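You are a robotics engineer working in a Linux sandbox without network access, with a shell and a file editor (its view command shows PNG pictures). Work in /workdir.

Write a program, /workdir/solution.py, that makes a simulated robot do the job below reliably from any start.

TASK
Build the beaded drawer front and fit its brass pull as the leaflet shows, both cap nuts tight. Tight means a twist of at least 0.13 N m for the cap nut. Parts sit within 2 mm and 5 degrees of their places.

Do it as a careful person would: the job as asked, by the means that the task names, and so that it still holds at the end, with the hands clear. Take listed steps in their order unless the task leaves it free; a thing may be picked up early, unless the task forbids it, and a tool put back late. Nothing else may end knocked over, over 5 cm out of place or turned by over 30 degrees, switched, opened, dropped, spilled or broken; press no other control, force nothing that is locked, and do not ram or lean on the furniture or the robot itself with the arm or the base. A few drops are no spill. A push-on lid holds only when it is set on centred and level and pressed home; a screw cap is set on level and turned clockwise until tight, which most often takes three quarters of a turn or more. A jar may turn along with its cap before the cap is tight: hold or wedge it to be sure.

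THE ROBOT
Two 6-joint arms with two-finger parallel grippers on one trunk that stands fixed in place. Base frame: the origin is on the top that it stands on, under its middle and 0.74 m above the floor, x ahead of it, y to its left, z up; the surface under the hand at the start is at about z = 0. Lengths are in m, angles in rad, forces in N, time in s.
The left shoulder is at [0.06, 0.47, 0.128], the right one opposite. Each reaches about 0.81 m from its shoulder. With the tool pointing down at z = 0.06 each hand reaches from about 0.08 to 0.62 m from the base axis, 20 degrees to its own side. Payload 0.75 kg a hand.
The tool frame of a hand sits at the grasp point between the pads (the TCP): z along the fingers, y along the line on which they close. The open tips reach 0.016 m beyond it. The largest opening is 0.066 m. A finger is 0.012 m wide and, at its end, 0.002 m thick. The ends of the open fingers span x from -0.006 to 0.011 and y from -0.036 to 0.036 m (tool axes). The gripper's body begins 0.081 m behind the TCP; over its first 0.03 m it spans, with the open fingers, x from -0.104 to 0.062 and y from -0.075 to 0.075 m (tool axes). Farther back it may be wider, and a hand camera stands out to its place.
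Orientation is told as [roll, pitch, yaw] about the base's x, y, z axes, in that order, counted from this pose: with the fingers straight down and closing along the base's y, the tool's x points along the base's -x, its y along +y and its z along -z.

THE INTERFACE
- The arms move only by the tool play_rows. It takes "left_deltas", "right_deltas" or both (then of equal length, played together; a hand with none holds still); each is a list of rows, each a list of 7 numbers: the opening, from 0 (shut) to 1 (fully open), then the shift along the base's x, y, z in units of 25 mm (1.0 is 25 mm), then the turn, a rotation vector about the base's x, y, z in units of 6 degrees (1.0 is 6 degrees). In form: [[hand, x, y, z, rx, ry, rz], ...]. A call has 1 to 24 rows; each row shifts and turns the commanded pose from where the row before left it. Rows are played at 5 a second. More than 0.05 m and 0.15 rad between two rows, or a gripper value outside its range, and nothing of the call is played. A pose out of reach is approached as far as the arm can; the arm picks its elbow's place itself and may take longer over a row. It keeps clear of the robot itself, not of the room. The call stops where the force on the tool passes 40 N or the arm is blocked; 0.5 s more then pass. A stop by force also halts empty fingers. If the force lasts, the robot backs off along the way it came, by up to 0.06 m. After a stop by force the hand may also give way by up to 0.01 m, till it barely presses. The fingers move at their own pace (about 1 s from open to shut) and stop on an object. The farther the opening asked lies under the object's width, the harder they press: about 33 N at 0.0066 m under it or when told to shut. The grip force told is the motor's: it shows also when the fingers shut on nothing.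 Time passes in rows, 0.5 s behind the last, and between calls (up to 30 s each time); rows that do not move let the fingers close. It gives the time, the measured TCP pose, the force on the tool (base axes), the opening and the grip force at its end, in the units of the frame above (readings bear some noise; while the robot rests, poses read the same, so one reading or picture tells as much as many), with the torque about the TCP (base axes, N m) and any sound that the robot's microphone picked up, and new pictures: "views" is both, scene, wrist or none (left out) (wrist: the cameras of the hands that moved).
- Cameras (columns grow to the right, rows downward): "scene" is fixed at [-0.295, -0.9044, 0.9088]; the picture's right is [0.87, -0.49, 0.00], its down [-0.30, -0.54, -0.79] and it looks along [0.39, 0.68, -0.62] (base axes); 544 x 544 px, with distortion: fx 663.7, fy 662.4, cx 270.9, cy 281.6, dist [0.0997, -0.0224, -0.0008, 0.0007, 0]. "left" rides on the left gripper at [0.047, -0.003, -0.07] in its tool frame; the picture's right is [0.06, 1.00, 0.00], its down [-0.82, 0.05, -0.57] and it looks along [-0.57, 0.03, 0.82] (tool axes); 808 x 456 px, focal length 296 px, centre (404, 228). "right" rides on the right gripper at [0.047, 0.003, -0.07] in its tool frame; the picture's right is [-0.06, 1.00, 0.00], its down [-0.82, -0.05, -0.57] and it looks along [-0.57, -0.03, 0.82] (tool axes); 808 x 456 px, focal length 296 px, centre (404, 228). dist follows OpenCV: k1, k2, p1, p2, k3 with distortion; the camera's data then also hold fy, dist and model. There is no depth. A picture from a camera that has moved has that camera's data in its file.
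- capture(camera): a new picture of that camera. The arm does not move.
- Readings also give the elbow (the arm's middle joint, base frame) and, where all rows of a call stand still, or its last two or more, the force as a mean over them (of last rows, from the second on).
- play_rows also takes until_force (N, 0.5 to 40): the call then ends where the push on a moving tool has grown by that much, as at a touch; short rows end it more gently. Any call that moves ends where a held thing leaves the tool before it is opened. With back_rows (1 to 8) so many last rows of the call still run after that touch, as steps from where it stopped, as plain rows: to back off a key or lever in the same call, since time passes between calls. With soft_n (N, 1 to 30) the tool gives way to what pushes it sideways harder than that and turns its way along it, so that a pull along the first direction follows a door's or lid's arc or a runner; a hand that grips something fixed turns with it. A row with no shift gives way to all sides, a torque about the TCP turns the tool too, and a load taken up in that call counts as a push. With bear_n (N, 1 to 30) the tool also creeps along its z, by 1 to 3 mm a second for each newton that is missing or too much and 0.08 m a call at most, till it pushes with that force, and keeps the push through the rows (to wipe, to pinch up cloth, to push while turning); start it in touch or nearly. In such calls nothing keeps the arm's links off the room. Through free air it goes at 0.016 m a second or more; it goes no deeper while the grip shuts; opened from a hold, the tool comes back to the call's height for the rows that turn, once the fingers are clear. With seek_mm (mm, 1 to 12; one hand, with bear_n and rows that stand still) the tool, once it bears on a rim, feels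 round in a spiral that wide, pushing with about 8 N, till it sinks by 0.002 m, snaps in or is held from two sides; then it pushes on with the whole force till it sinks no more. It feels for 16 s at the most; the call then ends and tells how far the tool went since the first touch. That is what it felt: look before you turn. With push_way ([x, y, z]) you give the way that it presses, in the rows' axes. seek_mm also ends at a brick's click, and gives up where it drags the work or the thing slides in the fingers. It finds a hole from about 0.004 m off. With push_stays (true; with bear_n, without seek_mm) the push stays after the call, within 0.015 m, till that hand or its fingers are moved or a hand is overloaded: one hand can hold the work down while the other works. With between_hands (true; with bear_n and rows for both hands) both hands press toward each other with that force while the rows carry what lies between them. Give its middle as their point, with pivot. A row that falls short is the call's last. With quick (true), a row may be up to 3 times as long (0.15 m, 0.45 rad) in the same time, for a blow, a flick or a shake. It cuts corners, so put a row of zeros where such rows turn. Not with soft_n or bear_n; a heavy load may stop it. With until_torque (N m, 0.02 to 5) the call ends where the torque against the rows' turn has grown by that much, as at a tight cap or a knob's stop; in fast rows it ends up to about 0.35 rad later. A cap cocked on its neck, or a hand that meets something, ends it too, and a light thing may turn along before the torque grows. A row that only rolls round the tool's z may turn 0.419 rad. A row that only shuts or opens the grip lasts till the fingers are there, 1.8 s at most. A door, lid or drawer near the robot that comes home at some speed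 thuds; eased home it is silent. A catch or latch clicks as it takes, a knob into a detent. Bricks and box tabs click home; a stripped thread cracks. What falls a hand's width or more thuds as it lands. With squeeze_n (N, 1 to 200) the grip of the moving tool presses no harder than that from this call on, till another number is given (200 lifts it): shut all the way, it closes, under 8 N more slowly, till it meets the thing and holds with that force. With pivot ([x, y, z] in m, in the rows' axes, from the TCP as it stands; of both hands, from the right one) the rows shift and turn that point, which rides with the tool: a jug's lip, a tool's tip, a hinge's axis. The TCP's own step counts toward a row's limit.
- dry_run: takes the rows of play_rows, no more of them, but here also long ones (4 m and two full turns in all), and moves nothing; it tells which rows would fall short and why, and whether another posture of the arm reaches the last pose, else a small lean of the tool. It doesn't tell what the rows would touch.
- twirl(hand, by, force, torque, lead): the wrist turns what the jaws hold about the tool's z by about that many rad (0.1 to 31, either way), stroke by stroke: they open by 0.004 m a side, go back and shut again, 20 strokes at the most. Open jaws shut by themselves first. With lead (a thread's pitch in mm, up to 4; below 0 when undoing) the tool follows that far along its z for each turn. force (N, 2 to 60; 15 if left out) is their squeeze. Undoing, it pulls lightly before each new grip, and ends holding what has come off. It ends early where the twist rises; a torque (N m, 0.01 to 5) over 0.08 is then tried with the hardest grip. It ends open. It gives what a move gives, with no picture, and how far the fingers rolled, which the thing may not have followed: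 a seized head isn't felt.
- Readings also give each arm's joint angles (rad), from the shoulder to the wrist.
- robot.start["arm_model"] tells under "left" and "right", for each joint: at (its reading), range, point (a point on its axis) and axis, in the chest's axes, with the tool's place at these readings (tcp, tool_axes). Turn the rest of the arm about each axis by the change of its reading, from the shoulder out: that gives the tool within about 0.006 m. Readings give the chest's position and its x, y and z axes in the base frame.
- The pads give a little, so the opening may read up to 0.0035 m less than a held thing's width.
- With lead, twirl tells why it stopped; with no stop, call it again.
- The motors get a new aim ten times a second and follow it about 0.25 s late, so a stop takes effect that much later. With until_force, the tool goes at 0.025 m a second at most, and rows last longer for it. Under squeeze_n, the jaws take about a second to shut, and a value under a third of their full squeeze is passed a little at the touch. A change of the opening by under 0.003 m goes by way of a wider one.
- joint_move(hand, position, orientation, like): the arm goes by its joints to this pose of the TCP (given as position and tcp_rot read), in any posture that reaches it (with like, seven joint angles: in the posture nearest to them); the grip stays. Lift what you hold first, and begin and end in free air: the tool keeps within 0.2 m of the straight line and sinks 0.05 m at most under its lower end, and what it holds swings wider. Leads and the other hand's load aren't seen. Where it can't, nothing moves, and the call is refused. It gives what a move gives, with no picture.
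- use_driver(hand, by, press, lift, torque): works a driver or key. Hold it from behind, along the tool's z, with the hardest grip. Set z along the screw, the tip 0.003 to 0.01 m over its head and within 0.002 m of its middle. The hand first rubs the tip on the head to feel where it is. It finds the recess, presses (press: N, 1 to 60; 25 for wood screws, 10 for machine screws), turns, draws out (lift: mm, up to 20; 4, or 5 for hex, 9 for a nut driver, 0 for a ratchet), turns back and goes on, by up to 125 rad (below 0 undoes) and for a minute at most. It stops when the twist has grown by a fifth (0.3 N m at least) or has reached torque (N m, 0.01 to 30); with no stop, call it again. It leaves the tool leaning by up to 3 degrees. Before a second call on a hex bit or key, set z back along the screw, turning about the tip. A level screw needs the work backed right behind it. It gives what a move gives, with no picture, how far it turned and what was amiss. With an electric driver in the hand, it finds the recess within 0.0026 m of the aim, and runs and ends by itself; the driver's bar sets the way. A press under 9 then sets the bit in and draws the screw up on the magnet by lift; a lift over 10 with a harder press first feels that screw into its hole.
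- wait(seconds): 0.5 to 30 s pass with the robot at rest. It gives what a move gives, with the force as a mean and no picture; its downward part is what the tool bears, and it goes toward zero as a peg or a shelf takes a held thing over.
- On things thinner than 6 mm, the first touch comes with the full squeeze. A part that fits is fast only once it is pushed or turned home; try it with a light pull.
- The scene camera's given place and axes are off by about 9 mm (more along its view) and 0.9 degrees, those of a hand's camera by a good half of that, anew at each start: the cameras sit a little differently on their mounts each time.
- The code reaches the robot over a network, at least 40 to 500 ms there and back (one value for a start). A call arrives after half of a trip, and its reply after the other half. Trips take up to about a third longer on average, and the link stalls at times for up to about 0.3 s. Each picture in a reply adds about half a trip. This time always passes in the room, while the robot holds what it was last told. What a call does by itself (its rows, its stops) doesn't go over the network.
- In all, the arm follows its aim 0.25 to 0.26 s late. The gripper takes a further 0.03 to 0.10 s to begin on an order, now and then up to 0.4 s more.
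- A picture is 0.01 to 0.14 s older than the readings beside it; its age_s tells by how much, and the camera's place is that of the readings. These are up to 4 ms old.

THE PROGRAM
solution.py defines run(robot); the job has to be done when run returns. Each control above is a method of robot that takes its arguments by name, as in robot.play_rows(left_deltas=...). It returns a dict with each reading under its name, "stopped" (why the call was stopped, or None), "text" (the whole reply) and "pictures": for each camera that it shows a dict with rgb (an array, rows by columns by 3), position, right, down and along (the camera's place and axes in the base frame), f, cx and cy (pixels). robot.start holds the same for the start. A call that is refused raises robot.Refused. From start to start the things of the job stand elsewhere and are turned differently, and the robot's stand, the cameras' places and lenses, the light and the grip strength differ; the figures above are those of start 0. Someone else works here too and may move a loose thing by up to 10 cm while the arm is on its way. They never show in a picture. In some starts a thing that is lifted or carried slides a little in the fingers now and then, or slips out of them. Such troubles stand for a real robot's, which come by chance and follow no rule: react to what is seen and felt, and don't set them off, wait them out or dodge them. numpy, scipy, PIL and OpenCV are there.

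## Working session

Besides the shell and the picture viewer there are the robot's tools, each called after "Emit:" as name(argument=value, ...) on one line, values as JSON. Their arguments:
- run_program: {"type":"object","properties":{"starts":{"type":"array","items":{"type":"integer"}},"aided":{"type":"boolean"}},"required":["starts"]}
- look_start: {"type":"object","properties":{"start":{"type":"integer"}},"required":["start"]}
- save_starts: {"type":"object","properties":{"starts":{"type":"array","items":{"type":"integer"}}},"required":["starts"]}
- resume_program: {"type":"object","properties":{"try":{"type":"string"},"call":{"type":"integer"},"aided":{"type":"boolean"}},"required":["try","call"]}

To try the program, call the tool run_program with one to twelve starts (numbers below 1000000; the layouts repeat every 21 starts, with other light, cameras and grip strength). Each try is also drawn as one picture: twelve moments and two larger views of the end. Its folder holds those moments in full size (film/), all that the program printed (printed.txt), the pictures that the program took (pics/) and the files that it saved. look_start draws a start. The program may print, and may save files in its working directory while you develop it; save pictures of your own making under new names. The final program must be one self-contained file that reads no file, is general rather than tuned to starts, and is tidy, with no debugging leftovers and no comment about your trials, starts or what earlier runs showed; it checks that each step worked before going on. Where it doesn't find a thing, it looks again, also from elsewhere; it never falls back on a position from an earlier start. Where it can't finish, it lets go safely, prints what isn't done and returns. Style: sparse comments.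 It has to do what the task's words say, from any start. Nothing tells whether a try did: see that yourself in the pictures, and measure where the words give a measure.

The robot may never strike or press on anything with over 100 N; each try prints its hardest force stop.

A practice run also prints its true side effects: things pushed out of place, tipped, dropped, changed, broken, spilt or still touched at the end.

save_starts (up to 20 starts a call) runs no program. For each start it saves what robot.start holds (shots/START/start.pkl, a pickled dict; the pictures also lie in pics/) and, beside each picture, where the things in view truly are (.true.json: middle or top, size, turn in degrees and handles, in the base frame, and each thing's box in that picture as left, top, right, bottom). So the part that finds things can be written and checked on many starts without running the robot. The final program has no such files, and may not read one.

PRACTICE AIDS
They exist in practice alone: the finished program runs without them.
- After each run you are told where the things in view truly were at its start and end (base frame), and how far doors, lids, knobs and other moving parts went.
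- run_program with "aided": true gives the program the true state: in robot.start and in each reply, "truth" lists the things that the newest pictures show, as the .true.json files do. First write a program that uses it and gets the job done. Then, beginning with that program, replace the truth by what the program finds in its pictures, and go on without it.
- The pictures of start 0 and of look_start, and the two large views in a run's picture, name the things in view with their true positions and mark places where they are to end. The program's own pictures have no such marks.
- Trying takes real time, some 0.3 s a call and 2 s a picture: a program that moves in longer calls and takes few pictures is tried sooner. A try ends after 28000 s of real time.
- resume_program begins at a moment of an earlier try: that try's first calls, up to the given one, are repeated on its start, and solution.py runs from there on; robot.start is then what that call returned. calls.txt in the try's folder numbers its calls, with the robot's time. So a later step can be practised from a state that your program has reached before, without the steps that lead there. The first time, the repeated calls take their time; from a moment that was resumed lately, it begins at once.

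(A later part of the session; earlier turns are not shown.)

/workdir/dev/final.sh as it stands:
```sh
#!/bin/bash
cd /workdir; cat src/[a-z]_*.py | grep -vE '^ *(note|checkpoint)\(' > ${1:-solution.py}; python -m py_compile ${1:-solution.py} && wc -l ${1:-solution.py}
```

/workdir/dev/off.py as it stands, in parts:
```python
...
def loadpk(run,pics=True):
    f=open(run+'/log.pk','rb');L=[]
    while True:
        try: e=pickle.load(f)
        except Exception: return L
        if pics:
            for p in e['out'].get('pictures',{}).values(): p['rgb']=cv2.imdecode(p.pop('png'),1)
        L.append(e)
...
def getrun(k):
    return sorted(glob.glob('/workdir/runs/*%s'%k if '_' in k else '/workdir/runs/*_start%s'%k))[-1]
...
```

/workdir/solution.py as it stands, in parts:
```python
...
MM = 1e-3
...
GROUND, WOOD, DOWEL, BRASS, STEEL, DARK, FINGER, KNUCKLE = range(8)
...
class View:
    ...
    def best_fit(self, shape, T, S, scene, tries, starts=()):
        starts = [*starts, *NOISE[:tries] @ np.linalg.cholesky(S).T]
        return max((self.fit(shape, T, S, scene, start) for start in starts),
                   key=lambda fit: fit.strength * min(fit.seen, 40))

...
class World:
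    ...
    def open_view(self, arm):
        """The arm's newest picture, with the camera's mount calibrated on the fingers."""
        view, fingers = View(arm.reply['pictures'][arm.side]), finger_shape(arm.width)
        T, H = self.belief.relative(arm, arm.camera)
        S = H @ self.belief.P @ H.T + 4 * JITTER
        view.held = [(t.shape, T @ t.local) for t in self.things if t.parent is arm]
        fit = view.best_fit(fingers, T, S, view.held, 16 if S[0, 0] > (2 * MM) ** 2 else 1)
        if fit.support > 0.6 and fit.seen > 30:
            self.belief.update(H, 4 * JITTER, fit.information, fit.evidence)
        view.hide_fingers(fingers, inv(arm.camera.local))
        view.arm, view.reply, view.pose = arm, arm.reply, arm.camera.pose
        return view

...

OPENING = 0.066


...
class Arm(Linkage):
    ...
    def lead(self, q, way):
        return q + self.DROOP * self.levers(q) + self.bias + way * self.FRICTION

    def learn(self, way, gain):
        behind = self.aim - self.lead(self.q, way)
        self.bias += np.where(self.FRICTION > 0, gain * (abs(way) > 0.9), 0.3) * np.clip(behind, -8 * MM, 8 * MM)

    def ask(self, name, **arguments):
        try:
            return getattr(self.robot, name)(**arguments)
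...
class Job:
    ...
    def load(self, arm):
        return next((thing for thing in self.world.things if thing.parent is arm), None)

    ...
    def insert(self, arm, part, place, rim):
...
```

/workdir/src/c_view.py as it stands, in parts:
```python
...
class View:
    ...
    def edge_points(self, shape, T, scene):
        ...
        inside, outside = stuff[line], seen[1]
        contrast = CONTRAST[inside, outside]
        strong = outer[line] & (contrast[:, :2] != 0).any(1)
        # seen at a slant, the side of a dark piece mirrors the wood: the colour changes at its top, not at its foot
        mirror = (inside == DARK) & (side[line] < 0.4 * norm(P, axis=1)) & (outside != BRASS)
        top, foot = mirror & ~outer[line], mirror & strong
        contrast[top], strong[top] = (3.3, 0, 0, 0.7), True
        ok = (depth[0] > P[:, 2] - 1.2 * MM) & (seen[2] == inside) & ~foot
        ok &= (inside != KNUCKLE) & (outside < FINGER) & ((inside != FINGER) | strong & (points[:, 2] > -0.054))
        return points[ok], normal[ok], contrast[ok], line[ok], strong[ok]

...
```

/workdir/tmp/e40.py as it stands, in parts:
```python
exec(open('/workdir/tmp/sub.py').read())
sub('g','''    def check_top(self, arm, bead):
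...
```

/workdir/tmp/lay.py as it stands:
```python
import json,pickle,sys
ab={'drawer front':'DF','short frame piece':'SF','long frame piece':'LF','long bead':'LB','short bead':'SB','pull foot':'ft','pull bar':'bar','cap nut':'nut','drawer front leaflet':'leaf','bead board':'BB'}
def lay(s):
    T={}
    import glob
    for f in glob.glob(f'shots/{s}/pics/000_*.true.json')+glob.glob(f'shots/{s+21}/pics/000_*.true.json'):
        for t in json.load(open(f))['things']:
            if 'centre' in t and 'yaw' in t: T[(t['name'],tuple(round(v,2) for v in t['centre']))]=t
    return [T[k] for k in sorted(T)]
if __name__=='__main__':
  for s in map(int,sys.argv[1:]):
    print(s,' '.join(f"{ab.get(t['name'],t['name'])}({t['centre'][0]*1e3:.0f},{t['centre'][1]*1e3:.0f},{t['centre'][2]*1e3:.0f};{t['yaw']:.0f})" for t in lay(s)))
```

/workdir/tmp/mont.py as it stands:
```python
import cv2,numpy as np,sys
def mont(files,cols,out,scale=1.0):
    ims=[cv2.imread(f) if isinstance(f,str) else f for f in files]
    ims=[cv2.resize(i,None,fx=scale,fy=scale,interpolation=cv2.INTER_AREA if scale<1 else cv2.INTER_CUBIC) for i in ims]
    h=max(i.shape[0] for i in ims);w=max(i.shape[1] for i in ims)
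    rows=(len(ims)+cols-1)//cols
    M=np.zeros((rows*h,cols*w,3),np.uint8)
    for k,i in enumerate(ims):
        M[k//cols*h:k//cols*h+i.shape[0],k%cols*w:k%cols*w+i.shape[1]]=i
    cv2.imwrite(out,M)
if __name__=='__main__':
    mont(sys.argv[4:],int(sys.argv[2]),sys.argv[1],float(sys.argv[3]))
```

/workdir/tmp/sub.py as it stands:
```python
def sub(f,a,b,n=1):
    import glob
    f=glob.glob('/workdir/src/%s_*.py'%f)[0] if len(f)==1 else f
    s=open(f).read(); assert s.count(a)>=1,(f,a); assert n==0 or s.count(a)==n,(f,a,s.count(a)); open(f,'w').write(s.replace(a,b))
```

```bash
cd /workdir; export OMP_NUM_THREADS=1; cat > tmp/f7.py <<'E'
exec(open('/workdir/dev/off.py').read())
A=[];B=[]
for run in sorted(glob.glob('/workdir/runs/03[024]_start*'))+[getrun('039_start293')]:
    L=loadpk(run,False); a=[];b=[]
    for k,e in enumerate(L[:-1]):
        if e['name']!='play_rows': continue
        s='left' if 'left_deltas' in e['kw'] else 'right'; rows=np.array(e['kw'][s+'_deltas']); o=e['out']
        moved=abs(rows[:,1:4]).sum()>0.01
        if rows[0,0]>0.1 and moved and o[s+'_position'][2]<0.09: a.append((o[s+'_ft_force'][2],e['n']))
        if rows[0,0]==0 and moved and o[s+'_position'][2]<0.12: b.append((o[s+'_ft_force'][2],e['n']))
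    if not a: continue
    a.sort(reverse=True); b.sort(reverse=True)
    print(run[-3:],'open',len(a),' '.join('%.0f@%d'%x for x in a[:6]),'| held',len(b),' '.join('%.0f@%d'%x for x in b[:6]))
    if '293' not in run: A+=[x[0] for x in a]; B+=[x[0] for x in b]
print(np.percentile(A,[0,10,50,90,99,99.7,100]),np.percentile(B,[0,10,50,90,99,99.7,100]))
E
python tmp/f7.py; cat runs/039_start293/notes.txt | cut -c1-220 | head -60
```

```text
210 open 152 5@156 4@353 4@214 4@354 4@310 4@269 | held 230 21@302 12@204 12@174 12@225 11@47 10@175
211 open 48 8@298 4@164 4@529 4@400 4@163 4@31 | held 551 20@295 19@297 15@294 15@293 15@292 14@256
214 open 170 5@317 5@32 4@175 4@411 4@247 4@49 | held 192 15@164 12@105 11@137 11@44 10@312 10@214
215 open 154 4@126 4@31 4@468 4@293 4@125 4@340 | held 231 13@101 11@47 11@67 11@195 10@90 10@91
217 open 177 19@60 19@58 16@56 10@59 8@57 4@326 | held 288 14@49 13@154 12@279 12@318 11@541 10@74
218 open 174 5@236 4@257 4@75 4@303 4@281 4@528 | held 225 11@165 10@167 10@137 9@298 8@45 8@189
219 open 157 4@578 4@96 4@52 4@179 4@368 4@449 | held 366 19@168 15@170 15@383 14@45 14@405 13@284
221 open 132 5@106 4@287 4@85 4@107 4@49 4@31 | held 199 15@136 12@300 12@100 11@217 10@317 9@44
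222 open 151 5@354 4@57 4@322 4@77 4@448 4@375 | held 252 16@50 14@178 14@180 12@93 12@212 10@182
223 open 137 5@52 4@228 4@95 4@381 4@248 4@126 | held 195 13@89 12@46 9@119 8@178 8@395 8@262
224 open 112 28@287 26@286 23@285 22@289 19@293 18@288 | held 18 12@42 5@41 3@406 2@38 2@37 1@364
225 open 169 5@48 4@94 4@121 4@53 4@454 4@455 | held 203 17@193 16@191 16@291 13@112 13@139 13@43
227 open 157 4@110 4@371 4@229 4@282 4@186 4@72 | held 175 14@45 12@409 11@103 11@83 10@66 8@274
228 open 166 5@513 4@287 4@95 4@337 4@308 4@186 | held 218 30@165 30@163 27@166 24@162 14@205 13@201
229 open 163 5@415 5@206 4@94 4@414 4@321 4@257 | held 177 13@87 13@44 11@155 11@314 9@273 9@332
232 open 156 5@575 4@685 4@552 4@482 4@75 4@481 | held 428 18@47 16@303 15@424 15@427 12@475 11@592
253 open 138 5@289 4@74 4@374 4@92 4@49 4@31 | held 177 14@105 13@170 12@171 11@195 10@174 10@129
254 open 173 5@185 5@460 5@258 5@33 4@382 4@34 | held 214 24@431 22@432 19@279 19@278 16@282 15@51
258 open 200 20@389 17@388 15@387 13@385 12@386 12@257 | held 193 16@167 16@165 15@129 15@128 14@159 13@163
259 open 153 17@57 9@58 7@59 4@154 4@409 4@174 | held 195 14@49 13@147 13@143 11@145 11@141 10@224
261 open 155 12@204 11@207 10@208 9@205 7@206 5@34 | held 191 16@51 12@109 12@71 11@130 10@242 10@89
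262 open 171 5@63 4@131 4@205 4@284 4@206 4@237 | held 220 17@57 14@44 14@46 12@45 12@221 12@81
263 open 150 5@276 4@68 4@47 4@384 4@299 4@111 | held 170 13@41 13@179 13@177 12@290 10@181 10@175
264 open 172 5@174 5@218 4@200 4@261 4@31 4@324 | held 194 14@69 12@165 12@163 12@115 12@217 10@167
266 open 137 4@393 4@230 4@107 4@372 4@263 4@33 | held 178 14@50 13@172 12@174 12@176 10@124 10@222
267 open 158 7@324 5@651 5@503 4@150 4@556 4@391 | held 525 39@922 38@921 37@947 36@894 35@949 34@948
271 open 146 5@446 5@30 4@366 4@179 4@324 4@131 | held 191 18@64 14@252 14@251 11@279 11@98 10@255
272 open 145 4@127 4@408 4@48 4@297 4@150 4@49 | held 190 16@163 14@164 11@62 10@120 10@214 10@167
293 open 17 34@51 33@34 31@50 30@49 28@33 26@31 | held 1 1@52
[-7.3 -4.1 -0.6  3.6  8.3 16.3 28.5] [-17.9  -5.5   0.    5.1  15.   27.2  39.3]

0 t 0 cpu 2 -----
drawer front [336 -28]; long bead [ 426 -358]; long bead [ 467 -359]; long frame piece [398 242]; long frame piece [468 243]; short frame piece [259 245]; short frame piece [150 258]; pull bar [ 330 -358]; short bead [ 3
27 t 97 cpu 30 -----
27 pick short frame piece left cost 0.2 [258.9 244.6   5.1] tilt 0 x 0 
  close in [258.9 244.6   5.1] bias [-3.5 -0.6  1.3  1.3  1.3 -3.9] err [ -9.1 -10.9 -22.2  -2.9   2.9 -79.2   0.  -20.1  -3.4   0.   -6.    0.    0.   -0.    0.    0.   -0.    0. ]
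30    part [258.7 241.6   4.2] [-0.1 -0.1] tips [255.9 241.7  28.7] want [258.7 241.6   8.7] F [0.7 0.4 3.8] bias [-3.5 -0.6  1.3  1.3  1.3 -3.9]
31    part [258.8 242.    5. ] [-0.3 -0.4] tips [256.3 242.1  15.4] want [258.8 242.    9.5] F [-2.   0.9 26.3] bias [-2.2 -0.7 -0.4  2.2  1.3 -1.7]
32    part [258.8 242.    5. ] [-0.3 -0.4] tips [256.5 241.9  15.4] want [258.8 242.    9.5] F [-8.4  9.2 25.6] bias [-0.4  3.3  0.9  3.6 -1.1 -4.3]
33    part [258.8 242.    5. ] [-0.3 -0.4] tips [256.8 241.9  15.4] want [258.8 242.    9.5] F [-10.    9.6  28.2] bias [ 1.   8.1  0.9  5.6 -3.5 -6.4]
34    part [258.8 242.    5. ] [-0.3 -0.4] tips [256.8 241.9  15.4] want [258.8 242.    9.5] F [-7.7  7.6 33. ] bias [ 2.2 12.9  0.9  7.4 -5.9 -5.5]
35    STOP play_rows stopped in row 3 (left hand): the force on the tool passed its limit at 40 N (the readings are from after the stop); the commanded pose is now the measured one
35    part [258.8 242.    5. ] [-0.3 -0.4] tips [258.4 241.9  15.7] want [258.8 242.    9.5] F [-2.   0.9  3.4] bias [ 2.2 17.7  3.4  8.6 -8.3 -5.5]
35 TROUBLE stopped in row 3 (left hand): the force on the tool passed its limit at 40 N (the readings are from after the stop); the commanded pose is now the measured one 
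44 t 148 cpu 30 -----
44 pick short frame piece left cost 0.2 [258.8 242.    5. ] tilt 0 x 0 
  close in [258.8 242.    5. ] bias [ 1.5 13.9  1.   5.7 -4.  -4.5] err [ -8.3 -24.5   0.7  -3.5  -5.1 -79.8   0.  -32.6  25.3   0.    0.2   0.    1.7  -0.9  -0.7   1.2  -0.8   0.3]
46    part [257.6 242.1   5.4] [-0.2 -0.6] tips [257.9 244.5  24.7] want [257.6 242.1   9.9] F [ 1.5 -0.4  2. ] bias [ 1.5 13.9  1.   5.7 -4.  -4.5]
47    part [257.6 242.2   5.4] [-0.6 -1.4] tips [258.7 243.5  12.7] want [257.6 242.2   9.9] F [-3.1  3.5 25.1] bias [ 1.5 11.5  0.9  3.3 -3.6 -4.5]
48    part [257.6 242.2   5.4] [-0.6 -1.4] tips [258.8 243.3  12.7] want [257.6 242.2   9.9] F [-0.6  2.5 24.5] bias [ 1.5 13.3  4.8  0.9 -6.  -1.3]
49    part [257.6 242.2   5.4] [-0.6 -1.4] tips [258.9 243.3  12.7] want [257.6 242.2   9.9] F [ 0.   2.4 29.9] bias [ 1.5 16.4  8.1 -0.8 -8.4 -1.2]
50    part [257.6 242.2   5.4] [-0.6 -1.4] tips [258.9 243.1  12.7] want [257.6 242.2   9.9] F [-5.3  7.4 30.9] bias [  0.3  20.2  10.5  -2.7 -10.8  -1.2]
51    part [257.6 242.2   5.4] [-0.6 -1.4] tips [258.9 243.   12.7] want [257.6 242.2   9.9] F [-5.5 12.4 33.8] bias [ -1.7  25.   11.5  -3.8 -12.8  -1.2]
52    STOP play_rows stopped in row 2 (left hand): the force on the tool passed its limit at 40 N (the readings are from after the stop); the commanded pose is now the measured one
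52 TROUBLE stopped in row 2 (left hand): the force on the tool passed its limit at 40 N (the readings are from after the stop); the commanded pose is now the measured one 
61 t 172 cpu 31 -----
61 pick short frame piece left cost 0.2 [257.6 242.2   5.4] tilt 0 x 0 
  close in [257.6 242.2   5.4] bias [-2.6 24.4 10.7 -3.7 -9.3 -0.7] err [ -8.  -26.9   5.1  -4.   -6.  -79.9   0.  -35.   32.7   0.    0.5   0.    1.7  -0.7  -0.8   0.8  -0.9  -0. ]
63    part [262.1 240.9   5.4] [-1.  -1.4] tips [257.7 244.4  20. ] want [262.1 240.9   9.9] F [-1.6 -1.1  2.8] bias [-2.6 24.4 10.7 -3.7 -9.3 -0.7]
64    STOP play_rows stopped in row 3 (left hand): the force on the tool passed its limit at 44 N (the readings are from after the stop); the commanded pose is now the measured one
64    part [262.1 240.9   5.4] [-1.5 -2.1] tips [260.1 241.9  13.6] want [262.1 241.    9.9] F [-0.2  0.5  2.5] bias [-2.1 22.   8.3 -3.1 -7.  -0. ]
64 TROUBLE stopped in row 3 (left hand): the force on the tool passed its limit at 44 N (the readings are from after the stop); the commanded pose is now the measured one 
```

```bash
cd /workdir; export OMP_NUM_THREADS=1; python - <<'E'
exec(open('/workdir/tmp/sub.py').read())
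sub('e','''    def learn(self, way, gain):
        behind = self.aim - self.lead(self.q, way)
''','''    def learn(self, way, gain):
        """Takes the joints' lag for sag, unless the hand rests on something."""
        if self.reply[self.side + '_ft_force'][2] > TOUCH:
            return
        behind = self.aim - self.lead(self.q, way)
''')
sub('e','''OPENING = 0.066
''','''OPENING, TOUCH = 0.066, 13.0
''')
sub('d','''        """The arm's newest picture, with the camera's mount calibrated on the fingers."""
''','''        """The arm's newest picture, with the camera's mount calibrated on the fingers, at first on open ones."""
''')
sub('d','''        fit = view.best_fit(fingers, T, S, view.held, 16 if S[0, 0] > (2 * MM) ** 2 else 1)
        if fit.support > 0.6 and fit.seen > 30:
''','''        rough = S[0, 0] > (2 * MM) ** 2
        fit = view.best_fit(fingers, T, S, view.held, 16 if rough else 1)
        if fit.support > 0.6 and fit.seen > 30 and (arm.width > 0.04 or not rough):
''')
sub('c',"""        ok &= (inside != KNUCKLE) & (outside < FINGER) & ((inside != FINGER) | strong & (points[:, 2] > -0.054))
""","""        # where a finger's wedge ends behind, the real finger goes on
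        ok &= (inside != KNUCKLE) & (outside < FINGER) & ((inside != FINGER) | strong & (points[:, 2] > -0.054))
""")
E
diff -r src src_v037; dev/final.sh; python -m pyflakes solution.py 2>/dev/null | head; grep -nE 'note\(|checkpoint|open\(|_tb' solution.py; awk 'length>120' solution.py | wc -l
cat > tmp/f8.py <<'E'
import pickle,glob,sys,numpy as np,time
sys.path.insert(0,'/workdir')
import solution as s
class R: Refused=Exception
for f in sorted(glob.glob('/workdir/shots/*/start.pkl'))[:25]:
    r=R(); r.start=pickle.load(open(f,'rb')); j=s.Job(r)
    print(f.split('/')[-2],[np.round(np.sqrt(np.diag(j.world.belief.P)[a.camera.index[:3]])*1e3,1).tolist() for a in j.arms],end='; ')
E
python tmp/f8.py
```

```text
diff -r src/c_view.py src_v037/c_view.py
141,142c141
<         # where a finger's wedge ends behind, the real finger goes on
<         ok &= (inside != KNUCKLE) & (outside < FINGER) & ((inside != FINGER) | strong & (points[:, 2] > -0.054))
---
>         ok &= (inside != KNUCKLE) & (outside < FINGER) & (strong | (inside != FINGER))
diff -r src/d_world.py src_v037/d_world.py
183c183
<         """The arm's newest picture, with the camera's mount calibrated on the fingers, at first on open ones."""
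---
>         """The arm's newest picture, with the camera's mount calibrated on the fingers."""
188,190c188,189
<         rough = S[0, 0] > (2 * MM) ** 2
<         fit = view.best_fit(fingers, T, S, view.held, 16 if rough else 1)
<         if fit.support > 0.6 and fit.seen > 30 and (arm.width > 0.04 or not rough):
---
>         fit = view.best_fit(fingers, T, S, view.held, 16 if S[0, 0] > (2 * MM) ** 2 else 1)
>         if fit.support > 0.6 and fit.seen > 30:
diff -r src/e_arm.py src_v037/e_arm.py
5c5
< OPENING, TOUCH = 0.066, 13.0
---
> OPENING = 0.066
28,30d27
<         """Takes the joints' lag for sag, unless the hand rests on something."""
<         if self.reply[self.side + '_ft_force'][2] > TOUCH:
<             return
2128 solution.py
0
0 [[0.4, 0.3, 0.4], [0.4, 0.3, 0.3]]; 1 [[0.4, 0.3, 0.3], [0.4, 0.3, 0.3]]; 10 [[0.4, 0.3, 0.3], [0.4, 0.3, 0.3]]; 11 [[0.4, 0.3, 0.3], [0.4, 0.3, 0.4]]; 12 [[0.5, 0.3, 0.3], [0.5, 0.3, 0.4]]; 13 [[0.4, 0.3, 0.3], [0.4, 0.3, 0.3]]; 14 [[0.4, 0.3, 0.3], [0.4, 0.3, 0.4]]; 15 [[0.4, 0.3, 0.3], [0.4, 0.3, 0.3]]; 16 [[0.5, 0.3, 0.3], [0.4, 0.3, 0.4]]; 17 [[0.4, 0.3, 0.4], [0.5, 0.3, 0.3]]; 18 [[0.4, 0.3, 0.4], [0.4, 0.3, 0.3]]; 19 [[0.4, 0.3, 0.4], [0.4, 0.3, 0.3]]; 2 [[0.4, 0.3, 0.4], [0.5, 0.3, 0.3]]; 20 [[0.4, 0.3, 0.4], [0.4, 0.3, 0.4]]; 21 [[0.4, 0.3, 0.3], [0.5, 0.3, 0.4]]; 22 [[0.4, 0.3, 0.4], [0.4, 0.3, 0.4]]; 23 [[0.5, 0.3, 0.3], [0.4, 0.3, 0.3]]; 3 [[0.4, 0.3, 0.3], [0.4, 0.3, 0.3]]; 4 [[0.4, 0.3, 0.4], [0.5, 0.3, 0.4]]; 42 [[0.4, 0.3, 0.4], [0.4, 0.3, 0.4]]; 5 [[0.4, 0.3, 0.4], [0.4, 0.3, 0.3]]; 6 [[0.4, 0.3, 0.4], [0.5, 0.3, 0.4]]; 7 [[0.4, 0.3, 0.3], [0.4, 0.3, 0.4]]; 8 [[0.4, 0.3, 0.4], [0.4, 0.3, 0.4]]; 9 [[0.4, 0.3, 0.3], [0.4, 0.3, 0.4]]; 
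```

```bash
cd /workdir; cp solution.py final_040.py; cp -r src src_v040
```

```text
(no output)
```

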